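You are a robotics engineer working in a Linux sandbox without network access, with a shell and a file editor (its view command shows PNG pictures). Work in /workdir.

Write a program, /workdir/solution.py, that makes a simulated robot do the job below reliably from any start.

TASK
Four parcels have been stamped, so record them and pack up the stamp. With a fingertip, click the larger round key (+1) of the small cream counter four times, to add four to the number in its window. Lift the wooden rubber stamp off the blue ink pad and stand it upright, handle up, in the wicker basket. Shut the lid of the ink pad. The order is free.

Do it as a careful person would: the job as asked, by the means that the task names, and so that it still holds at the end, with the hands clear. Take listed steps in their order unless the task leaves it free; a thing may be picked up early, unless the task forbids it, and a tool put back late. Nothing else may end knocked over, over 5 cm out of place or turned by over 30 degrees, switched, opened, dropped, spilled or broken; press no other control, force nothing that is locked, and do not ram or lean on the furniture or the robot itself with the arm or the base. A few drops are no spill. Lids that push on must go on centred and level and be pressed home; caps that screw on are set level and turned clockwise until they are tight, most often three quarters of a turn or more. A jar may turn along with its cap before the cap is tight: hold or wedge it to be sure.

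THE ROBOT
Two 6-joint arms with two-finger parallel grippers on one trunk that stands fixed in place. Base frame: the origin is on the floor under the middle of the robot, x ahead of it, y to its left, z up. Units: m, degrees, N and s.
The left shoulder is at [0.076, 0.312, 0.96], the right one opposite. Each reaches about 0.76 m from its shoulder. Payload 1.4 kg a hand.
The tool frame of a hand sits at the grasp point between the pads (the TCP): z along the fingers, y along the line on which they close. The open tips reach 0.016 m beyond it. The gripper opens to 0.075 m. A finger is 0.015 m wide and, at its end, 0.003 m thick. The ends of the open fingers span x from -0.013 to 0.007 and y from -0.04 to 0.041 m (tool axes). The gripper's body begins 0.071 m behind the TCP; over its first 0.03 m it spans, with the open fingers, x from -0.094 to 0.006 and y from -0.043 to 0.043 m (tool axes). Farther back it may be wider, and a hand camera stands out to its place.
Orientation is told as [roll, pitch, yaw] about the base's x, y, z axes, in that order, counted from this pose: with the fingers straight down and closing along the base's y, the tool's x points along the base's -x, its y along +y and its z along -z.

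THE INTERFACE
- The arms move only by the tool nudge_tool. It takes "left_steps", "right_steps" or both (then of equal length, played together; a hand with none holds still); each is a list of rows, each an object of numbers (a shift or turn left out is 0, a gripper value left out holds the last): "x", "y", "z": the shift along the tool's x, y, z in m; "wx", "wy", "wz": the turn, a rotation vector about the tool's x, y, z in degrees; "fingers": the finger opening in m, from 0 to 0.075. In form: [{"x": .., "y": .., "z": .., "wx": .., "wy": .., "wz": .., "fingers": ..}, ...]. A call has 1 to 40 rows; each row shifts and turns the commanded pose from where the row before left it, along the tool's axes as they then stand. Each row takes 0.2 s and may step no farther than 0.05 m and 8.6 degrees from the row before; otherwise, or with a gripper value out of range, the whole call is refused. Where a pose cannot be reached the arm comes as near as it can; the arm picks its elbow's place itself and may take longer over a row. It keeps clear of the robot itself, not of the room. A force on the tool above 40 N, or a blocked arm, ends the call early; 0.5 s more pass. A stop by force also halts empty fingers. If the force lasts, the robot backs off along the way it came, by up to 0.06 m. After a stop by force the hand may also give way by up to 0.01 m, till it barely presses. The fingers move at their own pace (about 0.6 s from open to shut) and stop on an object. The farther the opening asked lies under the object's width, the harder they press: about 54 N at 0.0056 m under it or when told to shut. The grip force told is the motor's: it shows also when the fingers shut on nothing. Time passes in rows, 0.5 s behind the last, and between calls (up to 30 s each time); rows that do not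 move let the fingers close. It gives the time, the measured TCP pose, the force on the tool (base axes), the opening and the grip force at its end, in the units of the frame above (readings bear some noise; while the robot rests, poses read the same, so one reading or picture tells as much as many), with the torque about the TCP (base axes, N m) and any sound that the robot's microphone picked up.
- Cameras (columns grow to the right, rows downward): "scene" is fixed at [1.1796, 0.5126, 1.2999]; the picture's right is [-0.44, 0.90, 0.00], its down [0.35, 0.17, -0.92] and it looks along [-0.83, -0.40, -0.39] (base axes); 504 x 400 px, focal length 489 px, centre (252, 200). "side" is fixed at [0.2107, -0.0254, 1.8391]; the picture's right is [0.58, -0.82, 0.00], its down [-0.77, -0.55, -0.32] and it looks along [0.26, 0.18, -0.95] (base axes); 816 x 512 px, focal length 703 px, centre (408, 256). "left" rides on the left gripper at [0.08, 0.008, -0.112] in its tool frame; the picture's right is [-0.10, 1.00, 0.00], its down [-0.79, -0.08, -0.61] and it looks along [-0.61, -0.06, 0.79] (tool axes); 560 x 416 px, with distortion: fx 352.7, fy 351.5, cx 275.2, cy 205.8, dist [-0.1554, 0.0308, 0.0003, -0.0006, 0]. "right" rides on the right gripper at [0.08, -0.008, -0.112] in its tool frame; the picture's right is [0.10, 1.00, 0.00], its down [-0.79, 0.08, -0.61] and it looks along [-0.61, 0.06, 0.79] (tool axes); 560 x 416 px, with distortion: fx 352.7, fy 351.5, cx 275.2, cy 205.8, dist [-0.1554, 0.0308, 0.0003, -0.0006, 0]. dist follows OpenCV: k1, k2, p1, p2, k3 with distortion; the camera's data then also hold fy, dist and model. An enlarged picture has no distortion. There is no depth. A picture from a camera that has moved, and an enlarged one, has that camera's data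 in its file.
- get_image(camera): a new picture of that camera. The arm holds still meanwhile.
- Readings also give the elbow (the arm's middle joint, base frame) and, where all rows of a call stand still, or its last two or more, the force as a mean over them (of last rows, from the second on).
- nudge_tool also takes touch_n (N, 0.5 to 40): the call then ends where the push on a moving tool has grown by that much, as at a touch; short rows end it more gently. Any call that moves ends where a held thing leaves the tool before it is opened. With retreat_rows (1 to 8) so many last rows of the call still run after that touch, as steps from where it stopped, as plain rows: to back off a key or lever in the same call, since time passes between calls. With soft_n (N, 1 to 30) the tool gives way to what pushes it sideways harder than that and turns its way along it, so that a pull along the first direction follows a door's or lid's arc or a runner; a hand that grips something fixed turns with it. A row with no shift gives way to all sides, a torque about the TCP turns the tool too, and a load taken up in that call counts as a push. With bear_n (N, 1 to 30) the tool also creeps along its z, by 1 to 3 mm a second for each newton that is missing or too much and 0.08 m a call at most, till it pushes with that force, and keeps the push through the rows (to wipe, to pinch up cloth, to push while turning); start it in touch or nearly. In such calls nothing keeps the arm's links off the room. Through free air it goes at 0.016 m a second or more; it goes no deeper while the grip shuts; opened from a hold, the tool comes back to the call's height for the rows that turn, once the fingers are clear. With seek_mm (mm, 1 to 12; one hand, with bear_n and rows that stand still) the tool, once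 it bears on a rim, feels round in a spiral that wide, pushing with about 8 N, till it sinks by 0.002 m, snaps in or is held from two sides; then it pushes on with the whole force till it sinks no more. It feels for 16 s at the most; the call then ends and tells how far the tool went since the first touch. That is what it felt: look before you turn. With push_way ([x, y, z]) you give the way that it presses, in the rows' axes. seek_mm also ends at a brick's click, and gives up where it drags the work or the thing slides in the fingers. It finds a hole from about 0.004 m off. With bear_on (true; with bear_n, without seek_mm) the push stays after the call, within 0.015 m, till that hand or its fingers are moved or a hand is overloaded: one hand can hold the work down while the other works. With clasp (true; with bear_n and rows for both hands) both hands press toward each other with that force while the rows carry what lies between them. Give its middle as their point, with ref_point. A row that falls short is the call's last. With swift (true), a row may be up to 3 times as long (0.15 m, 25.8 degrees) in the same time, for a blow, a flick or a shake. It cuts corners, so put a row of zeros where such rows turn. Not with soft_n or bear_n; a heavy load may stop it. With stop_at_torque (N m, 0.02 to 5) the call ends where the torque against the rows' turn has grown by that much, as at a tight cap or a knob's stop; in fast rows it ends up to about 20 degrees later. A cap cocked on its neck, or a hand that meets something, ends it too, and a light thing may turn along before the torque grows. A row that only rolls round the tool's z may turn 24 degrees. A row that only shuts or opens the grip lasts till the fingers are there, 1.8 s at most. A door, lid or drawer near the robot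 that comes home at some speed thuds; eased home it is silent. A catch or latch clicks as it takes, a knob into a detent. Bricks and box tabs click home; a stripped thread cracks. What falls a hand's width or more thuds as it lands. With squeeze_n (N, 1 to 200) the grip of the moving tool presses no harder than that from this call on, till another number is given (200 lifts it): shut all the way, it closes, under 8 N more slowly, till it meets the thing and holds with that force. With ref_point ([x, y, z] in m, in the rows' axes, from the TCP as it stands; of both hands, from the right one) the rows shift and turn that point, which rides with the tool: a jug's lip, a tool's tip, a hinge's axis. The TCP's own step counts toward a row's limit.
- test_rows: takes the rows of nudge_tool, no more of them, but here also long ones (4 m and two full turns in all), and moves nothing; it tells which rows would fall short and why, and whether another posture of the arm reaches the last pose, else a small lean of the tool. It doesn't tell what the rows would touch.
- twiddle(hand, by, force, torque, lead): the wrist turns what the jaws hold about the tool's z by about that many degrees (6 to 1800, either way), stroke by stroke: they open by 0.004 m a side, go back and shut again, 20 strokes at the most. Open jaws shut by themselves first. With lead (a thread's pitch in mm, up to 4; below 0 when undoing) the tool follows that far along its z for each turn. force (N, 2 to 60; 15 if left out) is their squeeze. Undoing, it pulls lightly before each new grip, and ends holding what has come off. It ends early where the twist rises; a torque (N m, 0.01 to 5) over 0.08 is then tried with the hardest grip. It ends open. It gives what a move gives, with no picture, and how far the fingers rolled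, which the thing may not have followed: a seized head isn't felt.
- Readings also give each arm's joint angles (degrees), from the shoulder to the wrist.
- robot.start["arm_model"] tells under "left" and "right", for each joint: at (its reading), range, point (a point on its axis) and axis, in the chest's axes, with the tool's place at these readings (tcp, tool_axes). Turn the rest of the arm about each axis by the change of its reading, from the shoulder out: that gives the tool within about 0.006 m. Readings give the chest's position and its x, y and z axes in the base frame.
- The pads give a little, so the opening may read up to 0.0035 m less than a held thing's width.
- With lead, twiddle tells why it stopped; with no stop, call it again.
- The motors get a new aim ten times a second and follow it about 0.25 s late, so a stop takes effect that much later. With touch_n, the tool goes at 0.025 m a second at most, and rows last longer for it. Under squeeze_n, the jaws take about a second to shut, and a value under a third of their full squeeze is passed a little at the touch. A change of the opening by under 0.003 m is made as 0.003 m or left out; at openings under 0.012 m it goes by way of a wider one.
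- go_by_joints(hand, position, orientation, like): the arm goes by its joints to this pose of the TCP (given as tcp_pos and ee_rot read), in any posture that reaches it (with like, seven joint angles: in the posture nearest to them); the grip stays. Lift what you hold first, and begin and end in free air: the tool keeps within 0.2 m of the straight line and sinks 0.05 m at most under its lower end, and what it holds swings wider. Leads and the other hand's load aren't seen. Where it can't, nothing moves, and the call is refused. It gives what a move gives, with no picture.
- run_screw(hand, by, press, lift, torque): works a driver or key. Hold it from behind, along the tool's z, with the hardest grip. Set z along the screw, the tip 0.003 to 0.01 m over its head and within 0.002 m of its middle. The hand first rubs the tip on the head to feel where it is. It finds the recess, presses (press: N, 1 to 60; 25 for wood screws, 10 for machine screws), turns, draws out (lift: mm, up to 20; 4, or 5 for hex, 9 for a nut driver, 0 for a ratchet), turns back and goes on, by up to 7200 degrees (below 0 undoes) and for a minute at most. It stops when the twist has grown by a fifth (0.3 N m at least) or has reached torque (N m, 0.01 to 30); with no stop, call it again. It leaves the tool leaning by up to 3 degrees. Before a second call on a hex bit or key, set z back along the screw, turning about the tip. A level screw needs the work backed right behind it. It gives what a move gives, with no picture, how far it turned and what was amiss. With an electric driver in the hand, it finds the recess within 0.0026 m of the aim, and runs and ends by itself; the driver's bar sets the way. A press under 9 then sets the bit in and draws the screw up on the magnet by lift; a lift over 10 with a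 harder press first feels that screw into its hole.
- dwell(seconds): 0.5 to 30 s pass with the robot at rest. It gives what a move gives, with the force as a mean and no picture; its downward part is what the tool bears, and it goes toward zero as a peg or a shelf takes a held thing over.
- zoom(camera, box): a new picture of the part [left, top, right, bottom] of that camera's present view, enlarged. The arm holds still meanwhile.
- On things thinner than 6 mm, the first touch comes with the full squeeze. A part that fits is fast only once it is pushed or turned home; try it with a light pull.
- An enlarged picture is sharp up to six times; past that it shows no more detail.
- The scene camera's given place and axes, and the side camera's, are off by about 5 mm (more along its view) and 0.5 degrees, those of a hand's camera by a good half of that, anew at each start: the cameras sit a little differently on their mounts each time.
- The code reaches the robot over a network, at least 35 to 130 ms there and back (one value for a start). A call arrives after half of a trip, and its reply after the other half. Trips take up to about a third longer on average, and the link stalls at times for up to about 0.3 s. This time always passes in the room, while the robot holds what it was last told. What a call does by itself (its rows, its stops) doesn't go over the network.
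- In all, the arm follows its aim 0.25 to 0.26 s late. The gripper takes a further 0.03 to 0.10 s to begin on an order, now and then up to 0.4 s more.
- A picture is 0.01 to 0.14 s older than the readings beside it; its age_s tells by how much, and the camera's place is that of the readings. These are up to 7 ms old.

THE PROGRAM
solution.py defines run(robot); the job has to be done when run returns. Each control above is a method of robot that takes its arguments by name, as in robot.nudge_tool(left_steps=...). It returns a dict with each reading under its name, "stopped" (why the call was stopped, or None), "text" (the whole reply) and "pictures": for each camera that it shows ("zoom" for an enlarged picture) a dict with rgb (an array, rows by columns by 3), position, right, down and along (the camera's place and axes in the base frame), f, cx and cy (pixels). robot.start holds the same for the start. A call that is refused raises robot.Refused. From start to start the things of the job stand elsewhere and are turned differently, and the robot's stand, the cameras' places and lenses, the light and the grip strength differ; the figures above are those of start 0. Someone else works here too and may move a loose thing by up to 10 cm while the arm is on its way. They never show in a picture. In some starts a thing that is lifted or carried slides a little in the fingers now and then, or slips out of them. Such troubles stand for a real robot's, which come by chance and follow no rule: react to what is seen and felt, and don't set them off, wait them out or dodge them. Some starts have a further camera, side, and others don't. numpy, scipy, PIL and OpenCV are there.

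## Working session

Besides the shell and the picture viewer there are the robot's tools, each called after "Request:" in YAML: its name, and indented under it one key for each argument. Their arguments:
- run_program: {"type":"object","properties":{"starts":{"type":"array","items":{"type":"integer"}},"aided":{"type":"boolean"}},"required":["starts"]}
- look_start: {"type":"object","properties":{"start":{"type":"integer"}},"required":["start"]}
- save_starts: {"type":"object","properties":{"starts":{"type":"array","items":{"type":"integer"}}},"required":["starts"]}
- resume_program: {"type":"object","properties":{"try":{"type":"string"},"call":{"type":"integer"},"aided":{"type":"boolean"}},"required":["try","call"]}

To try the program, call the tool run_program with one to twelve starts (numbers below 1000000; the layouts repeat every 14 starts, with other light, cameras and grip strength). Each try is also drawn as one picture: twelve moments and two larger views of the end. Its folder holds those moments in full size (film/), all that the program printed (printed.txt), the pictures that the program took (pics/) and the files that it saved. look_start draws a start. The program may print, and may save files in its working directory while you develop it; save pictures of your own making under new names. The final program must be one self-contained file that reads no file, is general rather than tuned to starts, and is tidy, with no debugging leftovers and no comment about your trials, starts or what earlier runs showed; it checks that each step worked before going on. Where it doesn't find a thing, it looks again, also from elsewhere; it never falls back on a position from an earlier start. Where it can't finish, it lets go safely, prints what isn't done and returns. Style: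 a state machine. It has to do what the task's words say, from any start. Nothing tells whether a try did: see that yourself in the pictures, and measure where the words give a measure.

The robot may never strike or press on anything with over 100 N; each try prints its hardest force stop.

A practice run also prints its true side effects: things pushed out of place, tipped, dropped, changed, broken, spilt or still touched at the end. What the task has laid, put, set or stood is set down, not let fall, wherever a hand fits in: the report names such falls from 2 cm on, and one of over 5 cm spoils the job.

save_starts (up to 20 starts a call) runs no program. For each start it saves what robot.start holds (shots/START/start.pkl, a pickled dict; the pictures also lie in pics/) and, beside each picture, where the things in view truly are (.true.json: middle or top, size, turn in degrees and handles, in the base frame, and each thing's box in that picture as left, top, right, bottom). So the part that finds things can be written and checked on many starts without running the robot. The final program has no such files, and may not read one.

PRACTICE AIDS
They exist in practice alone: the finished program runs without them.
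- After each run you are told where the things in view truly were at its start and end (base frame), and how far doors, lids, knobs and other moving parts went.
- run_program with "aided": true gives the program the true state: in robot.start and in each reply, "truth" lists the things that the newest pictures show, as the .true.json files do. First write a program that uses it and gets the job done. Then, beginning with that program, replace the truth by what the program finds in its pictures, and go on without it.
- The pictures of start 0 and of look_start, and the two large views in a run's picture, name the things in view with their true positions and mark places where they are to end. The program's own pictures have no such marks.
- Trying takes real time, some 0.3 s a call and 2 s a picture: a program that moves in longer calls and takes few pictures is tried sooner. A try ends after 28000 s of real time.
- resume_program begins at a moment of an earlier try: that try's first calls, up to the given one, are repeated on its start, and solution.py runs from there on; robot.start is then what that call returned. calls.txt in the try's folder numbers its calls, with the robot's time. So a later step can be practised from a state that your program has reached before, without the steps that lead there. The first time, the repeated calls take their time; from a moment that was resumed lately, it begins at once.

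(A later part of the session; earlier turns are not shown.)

```bash
cd /workdir && cat src/g_plan.py && cat dev/z2.py dev/resume_mode.py dev/ed.py
```

```text
# ---------------------------------------------------------------- planning

GRIP_OPENING, TIP_OPENING = 0.058, 0.046
CARRY_HEIGHT = TABLE + 0.2       # of the tool, for the hanging stamp to clear the basket's rim
LID_UPRIGHT, LID_TIPPED = 78.0, 60.0


def backed(pose, distance):
    return pose.shifted(-distance * pose.R[:, 2])


def carried_balls(hold):
    return np.column_stack([hold.out(STAMP_BALLS[:, :3]), STAMP_BALLS[:, 3]])


def plan_set_down(arm, room, hold, spots):
    """The tool pose that stands the held stamp on the one of the spots with most room, and that room."""
    ahead = -hold.inverse().R[:, 0]
    natural = arm.heading(spots[0]) - np.degrees(np.arctan2(ahead[1], ahead[0]))
    choices = [(spot, twist) for spot in spots for twist in (0, -15, 15, -30, 30)]
    poses = [Pose(spot, turn("z", natural + twist)) @ hold.inverse() for spot, twist in choices]
    bodies = (hand_balls(GRIP_OPENING), ["stamp"]), (carried_balls(hold), ["stamp", "table"])
    space = np.min([room.clearance([pose.shifted(UP * rise) for pose in poses], *body)
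                    for rise in (0, 0.03, 0.06) for body in bodies], axis=0)
    space[~arm.reaches(poses, 28.0)] = -1.0
    costs = [0.05 * np.linalg.norm(spot - spots[0]) + 1e-4 * abs(twist) for spot, twist in choices]
    best = np.argmax(np.minimum(space, 0.035) - costs)
    return poses[best], space[best]


def basket_spots(basket):
    return basket.out(grid((0, -0.015, 0.015, -0.03, 0.03), (0, -0.01, 0.01), [BASKET_FLOOR]))


def plan_grip(arm, room):
    """A pose with the fingers round the stamp's knob from which the stamp can be stood in the basket."""
    knob, choices = room.stamp.out(KNOB), []
    for tilt in range(15, 55, 5):
        twists = np.array([0, -8, 8, -16, 16, -25, 25, -35, 35, -45, 45])
        poses = [holding(leaning(tilt, arm.heading(knob) + twist), GRIP, knob) for twist in twists]
        space = room.clearance(poses, hand_balls(GRIP_OPENING), ["stamp"])
        space[~arm.reaches(poses, 30.0)] = -1.0
        best = np.argmax(np.minimum(space, 0.015) - 1e-4 * np.abs(twists))
        _, space_there = plan_set_down(arm, room, poses[best].inverse() @ room.stamp, basket_spots(room.basket))
        choices.append((min(space[best], 0.8 * space_there, 0.012), -tilt, poses[best]))
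        if choices[-1][0] >= 0.012:
            break
    space, _, pose = max(choices, key=lambda choice: choice[:2])
    if space < 0:
        raise Trouble("there is no way for the hand from the stamp to the basket")
    return pose


def plan_righting(arm, room, hold, spots):
    """The tool pose that sets the held stamp on one of the spots as upright as it can, and the room for the hand."""
    choices = grid(range(len(spots)), np.arange(0, 31, 10), np.arange(0, 360, 15))
    poses = []
    for spot, lean, yaw in choices:
        tool = turn("z", yaw) @ hold.R.T @ turn("y", -np.sign(hold.R[0, 2]) * lean)
        poses.append(room.resting(Pose(spots[int(spot)], tool @ hold.R)) @ hold.inverse())
    above = [pose.shifted(0.03 * UP) for pose in poses]
    space = np.min([room.clearance(poses, hand_balls(GRIP_OPENING), ["stamp"]),
                    room.clearance(above, carried_balls(hold), ["stamp"])], axis=0)
    space[~(arm.reaches(poses, 28.0) & arm.reaches(above, 28.0))] = -1.0
    best = np.argmax(np.minimum(space, 0.015) - choices[:, :2] @ [0.002, 4e-4])
    return poses[best], space[best]


def righting_spots(room, found_at):
    """The pad and the basket, and where the stamp was found unless something is close by."""
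    free = room.distance(found_at[None], ["stamp", "table"])[0] > 0.04
    return [room.pad.p, room.basket.p] + [found_at] * bool(free)


def plan_rescue(arm, room):
    """A pose with the fingertips round the knob of a fallen stamp, from which it shows and can be stood up."""
    turns = [room.stamp.R @ leaning(*angles) for angles in grid(np.arange(-110, 111, 10), np.arange(0, 360, 10))]
    poses = [holding(R, TIP_GRIP, room.stamp.out(KNOB)) for R in turns if R[2, 2] < -0.5]
    space = np.min([room.clearance([backed(pose, back) for pose in poses], hand_balls(TIP_OPENING), ["stamp"])
                    for back in (0, 0.025)], axis=0)
    eyes = np.array([pose.out(arm.mount.p) for pose in poses])
    sights = np.linspace(eyes, room.stamp.out(KNOB / 2), 30)
    space[~arm.reaches(poses, 25.0) | (room.distance(sights, ["stamp"]).min(axis=0) < 0)] = -1.0
    along = np.array([-pose.R[:, 2] @ room.stamp.R[:, 2] for pose in poses])
    spots = righting_spots(room, room.stamp.out(KNOB))
    for best in np.argsort(-np.minimum(space, 0.008) - 0.008 * along)[:12]:
        if space[best] > -0.01 and plan_righting(arm, room, poses[best].inverse() @ room.stamp, spots)[1] > 0.003:
            return poses[best]
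    raise Trouble("there is no way for the hand to stand the fallen stamp up")


def lid_stroke(room, tilt, yaw, across):
    """Poses that bring the shut fingers down behind the lid and then move it, and the angle at which they leave it.

    An upright lid shoves the pad away when it is borne down upon, so it is only tipped forward, in a rising stroke.
    """
    R = leaning(tilt, yaw)

    def touching(angle, depth):
        lid = room.pad @ lid_frame(angle)
        if angle > 90 - tilt:
            return holding(R, TIP + [0.003, 0, -depth], lid.out([LID_LENGTH, across, -LID_THICK]))
        return holding(R, TIP, lid.out([LID_LENGTH - depth, across, -LID_THICK]))

    if room.lid > LID_UPRIGHT:
        end, depths, away = LID_TIPPED, (0.028, 0.012), room.pad.R[:, 0] / np.cos(np.radians(tilt))
    else:
        end, depths, away = 0.0, (0.018, 0.018), -(room.pad @ lid_frame(room.lid)).R[:, 2]
    stroke = [touching(*contact) for contact in zip(np.linspace(room.lid, end, 8), np.linspace(*depths, 8))]
    behind = stroke[0].shifted(0.015 * away)
    return [backed(behind, 0.035).shifted(0.02 * UP), behind] + stroke, end


def plan_lid(arms, room):
    """The arm, and the tilt, yaw and place along the hinge for its stroke, that need the least lean of the fingers."""
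    choices = itertools.product(range(15, 65, 5), arms, (0, -0.02, 0.02, -0.035, 0.035), (0, -15, 15))
    for tilt, arm, across, twist in choices:
        way = tilt, arm.heading(room.pad.out(HINGE + [0, across, 0])) + twist, across
        path, _ = lid_stroke(room, *way)
        space = room.clearance(path, hand_balls(0), ["pad", "lid"]).min()
        if space > 0.012 and arm.reaches(path[:3] + path[-1:], 33.0).all():
            return arm, way
    raise Trouble("there is no way for a hand round the lid")


src=open('dev/y2.py').read(); exec(src[:src.index('def do(')])
def table(arm,room):
    st=room.stamp
    turns = [st.R @ leaning(*a) for a in grid(np.arange(-110, 111, 10), np.arange(0, 360, 10))]
    poses = [holding(R, TIP_GRIP, st.out(KNOB)) for R in turns if R[2, 2] < -0.5]
    space = np.min([room.clearance([backed(p, b) for p in poses], hand_balls(TIP_OPENING), ["stamp"]) for b in (0, 0.025)], axis=0)
    reach=arm.reaches(poses,25.); eyes=np.array([p.out(arm.mount.p) for p in poses])
    vis=room.distance(np.linspace(eyes, st.out(KNOB/2),30),["stamp"]).min(axis=0)>0
    psi=np.degrees(np.arccos([-p.R[:,2]@st.R[:,2] for p in poses]))
    print('    psi:space',*['%d:%.0f/%.0f'%(lo,1000*space[m&reach].max(),1000*space[m&reach&vis].max() if (m&reach&vis).any() else -99) for lo in range(20,120,10) for m in [np.abs(psi-lo)<5] if (m&reach).any()])
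ims=[]
for d,n0,n1 in (('044_start5603',25,27),('044_start5603',78,80),('043_start540851',17,19)):
    CS={c[1]:c for c in cases('runs/'+d)}; _,_,_,v,room,T=CS[n1]; arm=v.arm
    s=StampFinder(CS[n0][3],room).near(T)[0]; room.stamp=s.pose
    L=load('runs/'+d); b=L[n1][2]['T']['work basket']; tr=replace(room,stamp=T,basket=Pose.flat(*b['centre'][:2],b['yaw']))
    g=plan_rescue(arm,room); gt=holding(arm.pose.R,TIP_GRIP,T.out(KNOB))
    bl=hand_balls(TIP_OPENING); cl=tr.distance(gt.out(bl[:,:3]),['stamp'])-bl[:,3]
    print(d,n1,'knob-wall believed %.0f true %.0f'%tuple(1000*r.distance(r.stamp.out(KNOB)[None],['stamp','table'])[0] for r in (room,tr)),'plan psi %.0f space %.0f'%(np.degrees(np.arccos(-g.R[:,2]@s.pose.R[:,2])),1000*room.clearance([g],bl,['stamp'])[0]),'true space %.0f at ball'%(1000*cl.min()),bl[cl.argmin()]*1000,'tool tilt %.0f'%(180-arm.pose.tilt))
    table(arm,room); table(arm,tr)

# ---- dev: begin after a slip of an earlier try
_AM = {'left': {'at': [26.28, 8.43, 0.0, 84.7, 86.67, 89.57, 26.3], 'range': [[-148.0, 173.0], [-88.0, 118.0], [0.0, 0.0], [2.0, 175.0], [-88.0, 88.0], [2.0, 178.0], [-118.0, 118.0]], 'point': [[0.06, 0.3, -0.0409], [0.0779, 0.2911, 0.0], [0.0779, 0.2911, 0.0], [0.1126, 0.274, 0.2611], [0.3349, 0.1642, 0.3077], [0.3705, 0.1466, 0.2338], [0.3351, 0.1638, 0.1984]], 'axis': [[0.0, 0.0, -1.0], [0.4428, 0.8966, 0.0], [0.0, 0.0, 0.0], [0.4428, 0.8966, 0.0], [0.4428, 0.8966, 0.0], [0.8966, -0.4428, 0.0036], [0.0002, 0.0084, 1.0]], 'slides': [False, False, False, False, False, False, False], 'tcp': [0.2911, 0.1627, 0.0674], 'tool_axes': [[-1.0, -0.0003, 0.0002], [-0.0003, 1.0, -0.0084], [-0.0002, -0.0084, -1.0]]}, 'right': {'at': [38.3, 5.31, 0.0, 88.31, 86.36, 89.3, 37.95], 'range': [[-148.0, 173.0], [-88.0, 118.0], [0.0, 0.0], [2.0, 175.0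], [-88.0, 88.0], [2.0, 178.0], [-118.0, 118.0]], 'point': [[0.06, -0.3, -0.0409], [0.0757, -0.2876, 0.0], [0.0757, -0.2876, 0.0], [0.0949, -0.2724, 0.2629], [0.2897, -0.1185, 0.3073], [0.3208, -0.0941, 0.2333], [0.2895, -0.1182, 0.198]], 'axis': [[0.0, 0.0, 1.0], [-0.6198, 0.7848, 0.0], [0.0, 0.0, 0.0], [-0.6198, 0.7848, 0.0], [-0.6198, 0.7848, 0.0], [-0.7848, -0.6198, -0.0004], [-0.0072, 0.0098, -0.9999]], 'slides': [False, False, False, False, False, False, False], 'tcp': [0.2446, -0.1172, 0.0673], 'tool_axes': [[-1.0, -0.0061, 0.0072], [-0.006, 0.9999, 0.0098], [-0.0072, 0.0098, -0.9999]]}}
_run1 = run
def run(robot):
    s = robot.start; N('keys', list(s), list(s.get('pictures', {})))
    s.setdefault('arm_model', _AM); s.setdefault('pictures', {})
    for c in ('scene', 'left', 'right'):
        if c not in s['pictures']: s['pictures'][c] = robot.get_image(camera=c)['pictures'][c]
    _run1(robot)
_sv = Job.survey
def _survey(s):
    s.arm = s.arms[1]; s.slipped = True
    s.arm.follow([s.raised(s.arm.aim)]); p = s.arm.pose
    r = _sv(s); s.room.stamp = Pose.flat(p.p[0], p.p[1], -40, TABLE + .008); return r
Job.survey = _survey
def sub(f,a,b,n=1):
    f='src/'+[g for g in __import__('os').listdir('src') if g.startswith(f)][0]
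    s=open(f).read(); assert s.count(a)>=1,(f,a); assert n!=1 or s.count(a)==1,(f,a,s.count(a)); open(f,'w').write(s.replace(a,b))
def between(f,a,b,new):
    f='src/'+[g for g in __import__('os').listdir('src') if g.startswith(f)][0]
    s=open(f).read(); i=s.index(a); j=s.index(b,i); open(f,'w').write(s[:i]+new+s[j:])
```

```bash
cd /workdir && cat src/a_base.py src/b_arm.py src/c_room.py
```

```text
"""Click the counter four times, stand the stamp in the basket and shut the ink pad.

The readings of the arms are some millimetres and degrees off, so every thing is first
found roughly in wide pictures and then measured against the fingertips in close pictures
of the hand that is to touch it. Units: metres and degrees.
"""
import contextlib
import itertools
from dataclasses import dataclass, replace
from enum import Enum, auto

import cv2
import numpy as np
from scipy import ndimage
from scipy.spatial.transform import Rotation

UP = np.array([0.0, 0.0, 1.0])
TABLE = 0.78


class Trouble(Exception):
    """A step has not worked; the state machine decides what follows."""


class Missing(Trouble):
    """A thing has been looked for everywhere in vain."""


# ---------------------------------------------------------------- geometry

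def turn(axes, degrees):
    return Rotation.from_euler(axes, degrees, degrees=True).as_matrix()


def unit(v):
    return v / np.maximum(np.linalg.norm(v, axis=-1, keepdims=True), 1e-12)


def tool_axes(roll, pitch, yaw):
    return turn("xyz", [roll, pitch, yaw]) @ np.diag([-1.0, 1.0, -1.0])


def leaning(tilt, yaw):
    """Tool axes with level jaws and the fingers leaning by tilt from straight down towards yaw."""
    return tool_axes(0, -tilt, yaw)


@dataclass
class Pose:
    """A frame: its origin and its axes (columns) in the base frame."""
    p: np.ndarray
    R: np.ndarray

    @staticmethod
    def flat(x, y, yaw, z=TABLE):
        return Pose(np.array([x, y, z], float), turn("z", yaw))

    @property
    def yaw(self):
        return np.degrees(np.arctan2(self.R[1, 0], self.R[0, 0]))

    @property
    def tilt(self):
        return np.degrees(np.arccos(np.clip(self.R[2, 2], -1, 1)))

    def out(self, points):
        return np.asarray(points, float) @ self.R.T + self.p

    def into(self, points):
        return (np.asarray(points, float) - self.p) @ self.R

    def shifted(self, by):
        return Pose(self.p + by, self.R)

    def towards(self, other, share):
        twist = Rotation.from_matrix(self.R.T @ other.R).as_rotvec()
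        return Pose(self.p + share * (other.p - self.p),
                    self.R @ Rotation.from_rotvec(share * twist).as_matrix())

    def angle_to(self, other):
        return np.degrees(Rotation.from_matrix(self.R.T @ other.R).magnitude())

    def __matmul__(self, other):
        return Pose(self.out(other.p), self.R @ other.R)

    def inverse(self):
        return Pose(-self.p @ self.R, self.R.T)


ORIGIN = Pose(np.zeros(3), np.eye(3))


def varied(pose, x, pivot):
    """The pose shifted by x[:3] and turned about the pivot by x[3:6] (degrees, base axes)."""
    R = Rotation.from_rotvec(x[3:6], degrees=True).as_matrix()
    return Pose(pivot + R @ (pose.p - pivot) + x[:3], R @ pose.R)


def holding(R, point, at):
    """The tool pose with axes R that has this point of the tool at that place."""
    return Pose(at - R @ point, R)


def camera_of(picture):
    axes = np.column_stack([picture[key] for key in ("right", "down", "along")])
    return Pose(np.array(picture["position"], float), Rotation.from_matrix(axes).as_matrix())


def grid(*lines):
    return np.array(list(itertools.product(*lines)), float)


# ---------------------------------------------------------------- arms

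OPEN = 0.075
JOINTS = [0, 1, 3, 4, 5, 6]
JOINT_LAG = np.array([0.2, 0.6, 0.45, 0.5, 0.3, 0.35])  # how far friction keeps each joint behind its aim
LEAST_ELBOW = 18.0


class Arm:
    """One arm: its kinematics, where its tool is and where it was last told to go.

    All poses are the tool's true ones, as far as the hand's pictures have shown the readings' error.
    """

    def __init__(self, robot, side):
        self.robot, self.side = robot, side
        model = robot.start["arm_model"][side]
        chest = Pose(np.array(robot.start["chest position"]), np.array(robot.start["chest axes"]).T)
        self.zero = np.array(model["at"])[JOINTS]
        self.points = chest.out(np.array(model["point"])[JOINTS])
        self.axes = unit(np.array(model["axis"])[JOINTS] @ chest.R.T)
        self.zero_pose = chest @ Pose(np.array(model["tcp"]), Rotation.from_matrix(model["tool_axes"]).as_matrix().T)
        self.limits = np.array(model["range"])[JOINTS] + [3.0, -3.0]
        self.limits[2, 0] = LEAST_ELBOW
        self.error = ORIGIN
        self.read(robot.start)
        self.aim = self.pose
        self.given_mount = self.mount = self.pose.inverse() @ camera_of(robot.start["pictures"][side])
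        self.mount_support = 0.0

    def read(self, reply):
        self.pose = Pose(np.array(reply[self.side + "_tcp_pos"]), tool_axes(*reply[self.side + "_ee_rot"])) @ self.error
        self.joints = np.array(reply[self.side + "_joint angles"])[JOINTS]
        self.gap = reply[self.side + "_finger_gap"]
        self.heard = str(reply.get("heard", ""))

    def correct(self, true_pose):
        """Take note that the tool truly stands at this pose."""
        change = self.pose.inverse() @ true_pose
        change = Pose(change.p, Rotation.from_matrix(change.R).as_matrix())
        self.pose, self.aim = self.pose @ change, self.aim @ change
        self.error, self.zero_pose = self.error @ change, self.zero_pose @ change

    def heading(self, point):
        """The direction in which this arm points when it reaches for the point."""
        dx, dy = point[:2] - self.points[0, :2]
        return np.degrees(np.arctan2(dy, dx))

    def forward(self, joints):
        """Tool places, tool axes and Jacobians (per radian) for rows of joint angles."""
        R = np.tile(np.eye(3), (len(joints), 1, 1))
        shift = np.zeros((len(joints), 3))
        lines = []
        for point, axis, angle in zip(self.points, self.axes, np.radians(joints - self.zero).T):
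            lines.append((R @ point + shift, R @ axis))
            R = R @ Rotation.from_rotvec(angle[:, None] * axis).as_matrix()
            shift = lines[-1][0] - R @ point
        p = R @ self.zero_pose.p + shift
        jacobian = np.stack([np.hstack([np.cross(axis, p - point), axis]) for point, axis in lines], axis=2)
        return p, R @ self.zero_pose.R, jacobian

    def solve(self, poses):
        """Joint angles for each pose, and whether they reach it."""
        goal_p, goal_R = np.array([t.p for t in poses]), np.array([t.R for t in poses])
        joints = np.tile(self.zero, (len(poses), 1))
        for _ in range(22):
            p, R, jacobian = self.forward(joints)
            miss = np.hstack([goal_p - p, Rotation.from_matrix(goal_R @ R.transpose(0, 2, 1)).as_rotvec()])
            back = jacobian.transpose(0, 2, 1)
            step = np.degrees(np.linalg.solve(back @ jacobian + 1e-5 * np.eye(6), back @ miss[..., None])[..., 0])
            step /= np.maximum(1.0, np.abs(step).max(axis=1, keepdims=True) / 15)
            joints = np.clip(joints + step, *self.limits.T)
        return joints, np.linalg.norm(miss * [1, 1, 1, 0.1, 0.1, 0.1], axis=1) < 5e-4

    def reaches(self, poses, elbow=LEAST_ELBOW):
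        joints, reached = self.solve(poses)
        return reached & (joints[:, 2] >= elbow)

    def row(self, start, goal):
        """The row from start to goal, in the 0.1 mm and 0.01 degrees that the robot takes, and where it truly leads."""
        change = self.error @ start.inverse() @ goal @ self.error.inverse()
        shift, twist = change.p.round(4), Rotation.from_matrix(change.R).as_rotvec(degrees=True).round(2)
        change = Pose(shift, Rotation.from_rotvec(twist, degrees=True).as_matrix())
        return (dict(zip(("x", "y", "z", "wx", "wy", "wz"), map(float, (*shift, *twist)))),
                start @ self.error.inverse() @ change @ self.error)

    def follow(self, poses, step=0.03, fingers=None, **options):
        """Go through the poses in straight lines, by so many metres a row."""
        rows, last = [], self.aim
        for first, pose in zip([self.aim] + poses, poses):
            count = int(max(1, np.ceil(np.linalg.norm(pose.p - first.p) / step), np.ceil(first.angle_to(pose) / 6)))
            for i in range(count):
                row, last = self.row(last, first.towards(pose, (i + 1) / count))
                rows.append((row if fingers is None else dict(row, fingers=fingers), last))
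        for i in range(0, len(rows), 40):
            part = rows[i:i + 40]
            reply = self.robot.nudge_tool(**{self.side + "_steps": [row for row, _ in part]}, **options)
            self.read(reply)
            self.aim = part[-1][1]
            if reply["stopped"] or "out of reach" in reply["text"]:
                self.aim = self.pose
                raise Trouble(f"the {self.side} hand did not get there: {reply['stopped'] or 'out of reach'}")

    def go(self, pose, **options):
        self.follow([pose], **options)

    def set_fingers(self, opening, **options):
        self.follow([self.aim], fingers=opening, **options)

    def offset(self, a, b):
        """The joint turns (degrees) that lead from pose a to the near pose b."""
        jacobian = self.forward(self.joints[None])[2][0]
        change = np.hstack([b.p - a.p, Rotation.from_matrix(b.R @ a.R.T).as_rotvec()])
        return np.degrees(np.linalg.solve(jacobian, change))

    def led(self, pose, joints, lead):
        """The pose that lies so many degrees of each joint ahead of this one."""
        change = self.forward(joints[None])[2][0] @ np.radians(lead)
        return Pose(pose.p + change[:3], Rotation.from_rotvec(change[3:]).as_matrix() @ pose.R)

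    def ahead(self, poses):
        """Aims that make the arm pass through these poses in spite of its friction."""
        joints, reached = self.solve(poses)
        if not reached.all():
            raise Trouble(f"a pose lies out of the {self.side} hand's reach")
        turns = np.diff(np.vstack([self.joints, joints]), axis=0)
        return [self.led(pose, q, JOINT_LAG * np.clip(change / 0.2, -1, 1))
                for pose, q, change in zip(poses, joints, turns)]

    def settle(self, pose, within=0.0015, step=0.02):
        """Bring the tool's reading to the pose, making up for the friction of each joint."""
        self.follow(self.ahead([self.pose.towards(pose, 0.7), pose])[1:], step=step)
        for _ in range(4):
            if np.linalg.norm(self.pose.p - pose.p) < within:
                break
            missing, push = self.offset(self.pose, pose), self.offset(self.pose, self.aim)
            way = np.sign(missing)
            lead = way * np.clip(way * push, 0.7 * JOINT_LAG, 2.5 * JOINT_LAG)
            self.go(self.led(pose, self.joints, np.where(np.abs(missing) > 0.06, lead, 0.7 * push)), step=step)

    def bear_down(self, press):
        """Go down in short steps until something holds the tool back by so many metres."""
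        lag = self.pose.p[2] - self.aim.p[2]
        for _ in range(9):
            self.go(self.aim.shifted(-0.005 * UP), step=0.0025)
            if self.pose.p[2] - self.aim.p[2] > lag + press:
                return
        raise Trouble(f"the {self.side} hand meets nothing beneath it")

    def swing(self, start, goal):
        """Poses from start to goal along which all joints turn evenly, so that each can be reached."""
        joints, reached = self.solve([start, goal])
        if not reached[1]:
            raise Trouble(f"a pose lies out of the {self.side} hand's reach")
        count = 2 + int(np.abs(joints[1] - joints[0]).max() / 4)
        places, axes, _ = self.forward(np.linspace(*joints, count))
        return [Pose(p, R) for p, R in zip(places[1:-1], axes[1:-1])] + [goal]

    def leant(self, poses, elbow=35.0):
        """The first of the poses that can be reached with the elbow bent that far."""
        reached = self.reaches(poses, elbow)
        if not reached.any():
            raise Trouble(f"a place lies out of the {self.side} hand's reach")
        return poses[reached.argmax()]

    def pointing(self, point, target, tilt=15, elbow=35.0):
        """The pose, leaning by tilt or as much more as it must, that has this point of the tool at the target."""
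        yaw = self.heading(target)
        return self.leant([holding(leaning(lean, yaw), point, target) for lean in np.arange(tilt, 66, 2.5)], elbow)

    def overhead(self, point, target, side):
        """A pose, with the wrist turned to that side, from which the camera sees the target from straight above."""
        angles = grid((-25, -35, -15), self.heading(target) + side * np.array([100, 110, 90]))
        return self.leant([holding(leaning(*pair), point, target) for pair in angles], 25.0)

    def moved_to(self, pose, place):
        """The pose taken to another place, leaning farther where it must."""
        ahead = turn("z", self.heading(place))
        leans = [ahead @ turn("y", -more) @ ahead.T for more in np.arange(0, 41, 2.5)]
        return self.leant([Pose(place, lean @ pose.R) for lean in leans], 25.0)


# ---------------------------------------------------------------- the things' shapes
# Each thing's frame has its origin in the middle of its underside.
# A shape is a list of convex parts, each an array of corner points.

COUNTER_HALF = np.array([0.040, 0.028, 0.010])       # x points from the keys to the window
KEY, KEY_RADIUS = np.array([-0.018, 0.008, 0.021]), 0.0104
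ZERO_KEY, ZERO_KEY_RADIUS = np.array([-0.024, -0.0157, 0.021]), 0.0056
WINDOW = np.array([0.024, 0.0, 0.019])
PAD_HALF = np.array([0.035, 0.055, 0.006])           # x points to the hinge
HINGE = np.array([0.036, 0.0, 0.009])
LID_LENGTH, LID_THICK, LID_OPEN = 0.071, 0.0098, 105.0
BLOCK_HALF = np.array([0.016, 0.031, 0.010])         # the stamp's foot
KNOB, KNOB_RADIUS = np.array([0.0, 0.0, 0.061]), 0.016  # the widest part of its handle
FALLEN = 15.0                                        # a stamp that leans farther does not stand
BASKET_HEIGHT, BASKET_FLOOR = 0.100, 0.008
BASKET_FOOT, BASKET_RIM = np.array([0.093, 0.063]), np.array([0.110, 0.080])
BASKET_CORNER, BASKET_WALL = 0.035, 0.014

TIP = np.array([0.002, 0.0, 0.016])                  # where the shut fingers touch things
GRIP = np.array([-0.005, 0.0, -0.005])               # where the fingers hold the knob
TIP_GRIP = np.array([-0.003, 0.0, 0.006])            # where they hold it when it lies on the ground
WRIST = np.array([0.0, 0.0, -0.075])                 # the point about which the readings' error turns the tool


def ring(radius, height, middle=(0.0, 0.0), count=24):
    angles = np.arange(count) * 2 * np.pi / count
    return np.column_stack([middle[0] + radius * np.cos(angles), middle[1] + radius * np.sin(angles),
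                            np.full(count, height)])


def revolved(*profile, middle=(0.0, 0.0)):
    return np.vstack([ring(radius, height, middle) for radius, height in profile])


def rounded_box(middle, half, radius):
    ways = unit(grid((0, 1), (0, 1), (0, 1))[1:])
    corners = grid((-1, 1), (-1, 1), (-1, 1))
    return (middle + corners[:, None] * (np.asarray(half) - radius + radius * ways)).reshape(-1, 3)


def oblong(half, radius, height):
    return np.vstack([ring(radius, height, corner * (half - radius)) for corner in grid((-1, 1), (-1, 1))])


def placed(pose, parts):
    return [pose.out(part) for part in parts]


def lid_frame(angle):
    """The lid's frame on the pad: x from the hinge to the free edge, z out through its inside."""
    return Pose(HINGE, turn("y", angle - 180))


COUNTER_SHAPE = [rounded_box([0, 0, 0.009], COUNTER_HALF, 0.0068)] + [
    revolved((radius, 0.019), (radius, key[2]), middle=key)
    for key, radius in ((KEY, KEY_RADIUS), (ZERO_KEY, ZERO_KEY_RADIUS))]
TRAY_SHAPE = [rounded_box([0, 0, 0.0047], [0.0335, 0.0548, 0.0047], 0.0025)]
LID_SHAPE = [rounded_box([0.0358, 0, -0.005], [0.0349, 0.0545, 0.0048], 0.0028)]
STAMP_SHAPE = [rounded_box([0, 0, 0.0105], [0.016, 0.0313, 0.0083], 0.004),
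               revolved((0.0075, 0.018), (0.0081, 0.046)),
               revolved((0.0083, 0.040), (0.0162, 0.0587), (0.0152, 0.0706), (0.0062, 0.0788))]
STAMP_POINTS = np.vstack([*STAMP_SHAPE, grid((-0.014, 0.014), (-0.029, 0.029), [0])])
STAMP_COVER = [rounded_box(UP * BLOCK_HALF, BLOCK_HALF + 0.004, 0.001),
               revolved((0.012, 0.02), (0.02, 0.055), (0.02, 0.082))]
BASKET_SHAPE = [np.vstack([oblong(BASKET_FOOT, 0.023, 0.002), oblong(BASKET_RIM - 0.0015, 0.034, 0.093),
                           oblong(BASKET_RIM - 0.0065, 0.029, 0.098)])]
BASKET_MOUTH = oblong(BASKET_RIM - BASKET_WALL, 0.02, 0.098)


def pad_shape(lid):
    frame, ends = lid_frame(lid), (-0.052, 0.052)
    joint = np.vstack([grid([0.033], ends, (0.002, 0.009)), frame.out(grid([0.002], ends, (-0.001, -0.009)))])
    return TRAY_SHAPE + placed(frame, LID_SHAPE) + [joint]


def finger_shapes(gap, sections=2):
    """The two fingers from their tips back, through so many cross-sections."""
    cuts = [grid((-0.0069, 0.0045), (0, 0.0025), [0.016]), grid((-0.0295, 0.0052), (0, 0.0073), [-0.014]),
            grid((-0.07, 0.007), (0, 0.034), [-0.06])]
    return [(np.vstack(cuts[:sections]) + [0, gap / 2, 0]) * [1, side, 1] for side in (-1, 1)]


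def hand_shape(gap):
    return finger_shapes(gap, 3) + [grid((-0.09, 0.007), (-0.06, 0.06), (-0.058, -0.085))]


def box_distance(points, middle, half):
    beyond = np.abs(points - middle) - half
    return np.linalg.norm(np.maximum(beyond, 0), axis=-1) + np.minimum(beyond.max(axis=-1), 0)


def basket_distance(points):
    """Distance to the basket's wall from points in its frame."""
    share = np.clip(points[..., 2:] / BASKET_HEIGHT, 0, 1)
    half = BASKET_FOOT + share * (BASKET_RIM - BASKET_FOOT) - BASKET_CORNER
    aside = box_distance(points[..., :2], 0, half) - BASKET_CORNER + BASKET_WALL / 2
    return np.hypot(aside, np.maximum(points[..., 2] - BASKET_HEIGHT + BASKET_WALL / 2, 0)) - BASKET_WALL / 2


def hand_balls(gap):
    """Balls (x, y, z, radius in the tool frame) that cover the fingers, the gripper and its camera."""
    finger = [(-0.002, 0.002, 0.011, 0.005), (-0.004, 0.003, -0.003, 0.008), (-0.008, 0.006, -0.022, 0.012),
              (-0.012, 0.010, -0.043, 0.017), (-0.012, 0.014, -0.062, 0.019), (-0.016, 0.003, -0.009, 0.008),
              (-0.026, 0.005, -0.023, 0.010), (-0.037, 0.008, -0.039, 0.013), (-0.05, 0.010, -0.058, 0.018)]
    balls = [(x, side * (gap / 2 + y), z, r) for x, y, z, r in finger for side in (-1, 1)]
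    balls += [(x, y, -0.088, 0.024) for x in (-0.016, -0.072) for y in (-0.024, 0.024)]
    return np.array(balls + [(-0.044, 0, -0.14, 0.036), (0.025, 0, -0.121, 0.01), (0.05, 0, -0.121, 0.01),
                             (0.087, 0, -0.121, 0.022)])


STAMP_BALLS = grid((-0.009, 0.009), (-0.024, 0, 0.024), [0.008], [0.008])


@dataclass
class Room:
    """Where the things are believed to stand."""
    counter: Pose = None
    pad: Pose = None
    lid: float = LID_OPEN
    stamp: Pose = None
    basket: Pose = None

    def ground(self, place):
        """The name of what a thing at this place stands on, and its height."""
        for name, half, height in (("basket", BASKET_FOOT, BASKET_FLOOR), ("pad", PAD_HALF[:2], 2 * PAD_HALF[2])):
            if getattr(self, name) and (np.abs(getattr(self, name).into(place)[:2]) < half).all():
                return name, TABLE + height
        return "table", TABLE

    def standing(self, place, yaw):
        return Pose.flat(*place[:2], yaw, self.ground(place)[1])

    def resting(self, stamp):
        """The stamp's pose shifted up or down until its lowest point is on the ground."""
        lowest = stamp.out(STAMP_POINTS)[:, 2].min()
        return stamp.shifted((self.ground(stamp.out(KNOB / 2))[1] - lowest) * UP)

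    def distance(self, points, but=()):
        """Distance from the points to the nearest thing, leaving out those named."""
        lid_half = np.array([LID_LENGTH / 2, PAD_HALF[1], LID_THICK / 2])
        shapes = {
            "counter": lambda: box_distance(self.counter.into(points), UP * COUNTER_HALF, COUNTER_HALF),
            "pad": lambda: box_distance(self.pad.into(points), UP * PAD_HALF, PAD_HALF),
            "lid": lambda: box_distance((self.pad @ lid_frame(self.lid)).into(points), lid_half * [1, 0, -1], lid_half),
            "stamp": lambda: np.minimum(box_distance(self.stamp.into(points), UP * BLOCK_HALF, BLOCK_HALF),
                                        box_distance(self.stamp.into(points), UP * 0.04, UP * 0.023) - KNOB_RADIUS),
            "basket": lambda: basket_distance(self.basket.into(points)),
        }
        nearest = np.full(points.shape[:-1], np.inf) if "table" in but else points[..., 2] - TABLE
        for name, shape in shapes.items():
            if name not in but and getattr(self, "pad" if name == "lid" else name) is not None:
                nearest = np.minimum(nearest, shape())
        return nearest

    def clearance(self, poses, balls, but=()):
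        """For each pose, how far the balls that ride with it stay from the things."""
        points = np.array([pose.out(balls[:, :3]) for pose in poses])
        return (self.distance(points, but) - balls[:, 3]).min(axis=1)
```

```bash
cd /workdir && cat src/d_view.py
```

```text
# ---------------------------------------------------------------- pictures

@dataclass
class View:
    """A picture with its camera."""
    rgb: np.ndarray
    camera: Pose
    focal: np.ndarray
    centre: np.ndarray
    bend: np.ndarray
    arm: Arm = None              # that carries the camera
    hiders: list = ()            # shapes that stand before the thing looked at
    openings: list = ()          # shapes through which alone it shows

    @staticmethod
    def of(picture):
        return View(picture["rgb"].astype(np.float32), camera_of(picture),
                    np.array([picture["f"], picture.get("fy", picture["f"])]),
                    np.array([picture["cx"], picture["cy"]]) - 0.5, np.array(picture.get("dist", np.zeros(5)), float))

    @property
    def size(self):
        return np.array(self.rgb.shape[1::-1])

    def riding(self, arm, hold=None):
        """This view as it is taken by the arm where it stands, with its hand and what that holds in the way."""
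        hiders = hand_shape(arm.gap) + ([] if hold is None else placed(hold, STAMP_COVER))
        return replace(self, camera=arm.pose @ arm.mount, arm=arm, hiders=placed(arm.pose, hiders))

    def project(self, points):
        local = self.camera.into(points)
        flat = local[..., :2] / np.maximum(local[..., 2:], 0.01)
        square = np.minimum((flat ** 2).sum(axis=-1, keepdims=True), 2.0)
        return self.centre + self.focal * flat * (1 + self.bend[0] * square + self.bend[1] * square ** 2)

    def scale(self, point):
        """Pixels per metre at the point's distance."""
        return self.focal[0] / max(self.camera.into(point)[2], 0.05)

    def shows(self, pixels, margin=0.0):
        return ((pixels >= margin) & (pixels <= self.size - 1 - margin)).all(axis=-1)


def sample(image, pixels):
    """The image's values at a two-dimensional array of pixels."""
    return cv2.remap(image, pixels.astype(np.float32), None, cv2.INTER_LINEAR, borderMode=cv2.BORDER_REPLICATE)


def blur(image, sigma):
    return cv2.GaussianBlur(image, (0, 0), max(sigma, 0.3))


def ramp(values, low, high):
    return np.clip((values - low) / (high - low), 0, 1)


def darkness(view):
    return -np.log(view.rgb.max(axis=2) + 40)


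def paleness(view):
    """High on the cream counter, middling on wood and low on the counter's keys."""
    return np.log(blur(view.rgb[..., 2], 0.6) + 20)


def blueness(view, low, high):
    red, green, blue = cv2.split(blur(view.rgb, 0.7) + 8)
    return ramp(np.log(blue / np.maximum(red, green)), low, high)


def disc(radius):
    return cv2.getStructuringElement(cv2.MORPH_ELLIPSE, (2 * int(radius) + 3,) * 2)


def roughness(view, scale, width, sigma):
    """High where ridges and gaps of up to that width alternate, at so many pixels per metre."""
    light = blur(np.log(view.rgb[..., 1] + 20), 0.0004 * scale)
    return np.minimum(*(blur(cv2.morphologyEx(light, hat, disc(width / 2 * scale)), sigma)
                        for hat in (cv2.MORPH_BLACKHAT, cv2.MORPH_TOPHAT)))


def wicker(view, scale):
    """High where it is tan and rough."""
    sigma = max(1.2, 0.003 * scale)
    rough = roughness(view, scale, 0.008, sigma)
    red, green, blue = cv2.split(np.log(blur(view.rgb, sigma) + 10))
    tan = ramp(red - blue, 0.15, 0.35) * ramp((red - green) / np.maximum(red - blue, 0.05), 0.7, 0.55)
    sharpness = float(np.clip(np.percentile(rough * tan, 98) / 0.36, 0.4, 1.1))
    return cv2.morphologyEx(ramp(rough / sharpness, 0.03, 0.1) * tan, cv2.MORPH_CLOSE, disc(0.005 * scale))


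def smoothness(view, basket):
    """0 where it is as rough as inside the basket and 1 where it is smooth."""
    scale = view.scale(basket.p)
    rough = roughness(view, scale, 0.006, 0.002 * scale)
    inside = mask_of(view, [basket.out(BASKET_MOUTH)]) & ~mask_of(view, view.hiders)
    return 1 - ramp(rough, 0, max(np.median(rough[inside]), 0.02) if inside.any() else 0.08)


def brownness(view):
    red, _, blue = cv2.split(np.log(blur(view.rgb, 0.8) + 20))
    return (red - blue > 0.15).astype(np.float32)


def colours(view):
    """Brightness and two colour ratios, for edges whose two sides may be of any kind."""
    red, green, blue = cv2.split(np.log(blur(view.rgb, 0.7) + 25))
    return np.dstack([1.5 * green, 2 * (red - blue), 3 * (red - green)])


def from_above(view, middle, step, half):
    """The view as if its camera looked straight down, at step metres a pixel round the middle, and what it shows."""
    camera = Pose(view.camera.p, np.diag([1.0, -1.0, -1.0]))
    across = step * np.arange(-half, half)
    pixels = view.project(middle + np.dstack([*np.meshgrid(across, -across), np.zeros((len(across),) * 2)]))
    x, y, depth = camera.into(middle)
    rgb = sample(blur(view.rgb, 0.4 * step * view.scale(middle)), pixels)
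    shown = view.shows(pixels, 2) & (sample(mask_of(view, view.hiders, 4).astype(np.float32), pixels) == 0)
    return View(rgb, camera, np.full(2, depth / step), half - np.array([x, y]) / step, np.zeros(5)), shown


def doubled(ways):
    """Vectors of twice the angle and the squared length, so that opposite ways become the same."""
    x, y = np.moveaxis(ways, -1, 0)
    return np.stack([x * x - y * y, 2 * x * y], axis=-1)


def edge_directions(view):
    """The doubled normals of the edges; their length is near 1 on any clear edge, however faint."""
    slopes = np.stack(np.gradient(colours(view), axis=(1, 0)), axis=-1)
    energy = blur((slopes ** 2).sum(axis=(2, 3)), 0.8)
    return blur(doubled(slopes).sum(axis=2), 0.8) / (energy[..., None] + 0.001)


# ---------------------------------------------------------------- fitting outlines

def hull(view, part):
    """The indices of the part's corners that form its outline, and their pixels."""
    pixels = view.project(part).astype(np.float32)
    order = cv2.convexHull(pixels, returnPoints=False)[:, 0]
    return order, pixels[order]


def within(outline, pixels, margin=0.0):
    """Which pixels lie inside the convex outline grown by the margin."""
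    along = unit(np.roll(outline, -1, axis=0) - outline)
    return ((((pixels[:, None] - outline) * along[:, ::-1]) @ [1, -1]) < margin).all(axis=1)


def mask_of(view, parts, grow=0):
    mask = np.zeros(view.rgb.shape[:2], np.uint8)
    for part in parts:
        cv2.fillConvexPoly(mask, np.clip(hull(view, part)[1] * 8, -1e5, 1e5).astype(np.int32), 1, shift=3)
    return cv2.dilate(mask, np.ones((2 * grow + 1,) * 2, np.uint8)) > 0


def outline_points(view, parts, merged, spacing):
    """Points along the visible outline: weights on the stacked corners, outward normals and part numbers."""
    hulls = [hull(view, part) for part in parts]
    corners = np.vstack(parts)
    firsts = np.cumsum([0] + [len(part) for part in parts])
    weights, normals, numbers = [], [], []
    for number, (order, outline) in enumerate(hulls):
        sides = np.roll(outline, -1, axis=0) - outline
        ends = np.cumsum(np.append(0, np.linalg.norm(sides, axis=1)))
        at = np.interp(np.arange(0.5, ends[-1], max(spacing, ends[-1] / 400)), ends, np.arange(len(ends)))
        side = np.minimum(at.astype(int), len(order) - 1)
        mix = np.zeros((len(at), len(corners)))
        mix[np.arange(len(at)), firsts[number] + order[side]] = 1 - (at - side)
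        mix[np.arange(len(at)), firsts[number] + np.roll(order, -1)[side]] += at - side
        pixels = view.project(mix @ corners)
        seen = view.shows(pixels, 3)
        for other, (_, cover) in enumerate(hulls):
            if merged and other != number:
                seen &= ~within(cover, pixels, 1.0 if other < number else -0.5)
        for hider in view.hiders:
            seen &= ~within(hull(view, hider)[1], pixels, 5.0)
        for opening in view.openings:
            seen &= within(hull(view, opening)[1], pixels)
        weights.append(mix[seen])
        normals.append((unit(sides[side])[:, ::-1] * [1, -1])[seen])
        numbers.append(np.full(seen.sum(), number))
    return np.vstack(weights), np.vstack(normals), np.concatenate(numbers)


def outline_pixels(view, parts):
    weights, normals, _ = outline_points(view, parts, True, 2.0)
    return view.project(weights @ np.vstack(parts)), normals


@dataclass
class Edges:
    """Matches outlines to a map of a picture that is higher inside them than outside."""
    view: View
    image: np.ndarray
    strong: float                # the step that counts as a full edge
    senses: tuple = None         # per part, for parts painted inside each other
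    grain: float = 1.0           # how wide the map's edges are, in pixels

    def steps(self, pixels, across):
        """How strong the edge is at pixels[point, place]."""
        outside, inside = (sample(self.image, pixels - k * across[:, None]) for k in (-1, 1))
        return (inside - outside) / self.strong

    def outline(self, shape, x, spread, spacing):
        """Pixels along the outline of shape(x), a grain's step across it at each, and how the parameters move them."""
        parts = shape(x)
        weights, normals, numbers = outline_points(self.view, parts, self.senses is None, spacing)
        normals = self.grain * normals * (1 if self.senses is None else np.array(self.senses)[numbers, None])
        pixels = self.view.project(weights @ np.vstack(parts))
        moves = [self.view.project(weights @ np.vstack(shape(x + way))) - pixels for way in np.diag(spread) / 100]
        return pixels, normals, 100 * np.stack(moves, axis=1)

    def search(self, shape, spread):
        """The parameters, out of many drawn from the spread, that lay the outline best on edges."""
        pixels, normals, moves = self.outline(shape, 0 * spread, spread, 6.0)
        if len(pixels) < 8:
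            return 0 * spread
        random = np.random.default_rng(0)
        best, wander = np.zeros((40, len(spread))), np.linalg.norm(moves, axis=(1, 2)).mean() / self.grain
        for share in (1.0, 0.4, 0.2, 0.1, 0.05):
            tries = np.vstack([best, np.repeat(best, 40, axis=0) + share * random.normal(size=(1600, len(spread)))])
            steps = self.steps(pixels[:, None] + tries @ moves, max(1.5, share * wander / 6) * normals)
            best = tries[np.argsort(0.004 * (tries ** 2).sum(axis=1) - np.clip(steps, -0.3, 1).mean(axis=0))[:40]]
        return best[0] * spread

    def fit(self, shape, spread):
        """Fit the parameters of shape(parameters), which are expected within about the spread from zero.

        Gives the parameters and the share of the outline that then lies on edges.
        """
        spread = np.asarray(spread, float)
        x = self.search(shape, spread)
        for reach in (7, 5, 4, 3):
            pixels, normals, moves = self.outline(shape, x, spread, 4.0)
            if len(pixels) < 12:
                return x, 0.0
            places = np.arange(-reach, reach + 0.1, 0.5)
            steps = self.steps(pixels[:, None] + places[:, None] * normals[:, None], 1.5 * normals)
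            steps = ndimage.gaussian_filter1d(steps, 1.5, axis=1, mode="nearest")
            best = (np.tanh(steps / 3) * (1 - 0.5 * (places / reach) ** 2)).argmax(axis=1)
            peaks = steps[np.arange(len(best)), best]
            near = (np.maximum(steps - 0.6 * peaks[:, None], 0) + 1e-9) * (np.abs(places - places[best, None]) <= 2.5)
            gaps, strengths = near @ places / near.sum(axis=1), np.clip(peaks, 0, 1)
            slopes = (moves * normals[:, None]).sum(axis=2) / self.grain ** 2
            change = np.zeros(len(x))
            for tolerance in np.maximum(reach * np.array([0.7, 0.4, 0.25, 0.2]), 0.8):
                trust = 0.2 * strengths ** 2 / (1 + ((gaps - slopes @ change) / tolerance) ** 2) ** 2 / tolerance ** 2
                change = np.linalg.solve(slopes.T @ (slopes * trust[:, None]) + np.eye(len(x)),
                                         slopes.T @ (trust * gaps) - x / spread)
            x = x + change * spread
        return x, np.mean(strengths * (np.abs(gaps - slopes @ change) < 1.6))


class SmoothEdges(Edges):
    """Matches the outline of a smooth thing before any background."""

    def steps(self, pixels, across):
        outside, inside, deeper = (sample(self.image, pixels - k * across[:, None]) for k in (-1, 1, 2.5))
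        return (np.linalg.norm(inside - outside, axis=2) - np.linalg.norm(inside - deeper, axis=2)) / self.strong
```

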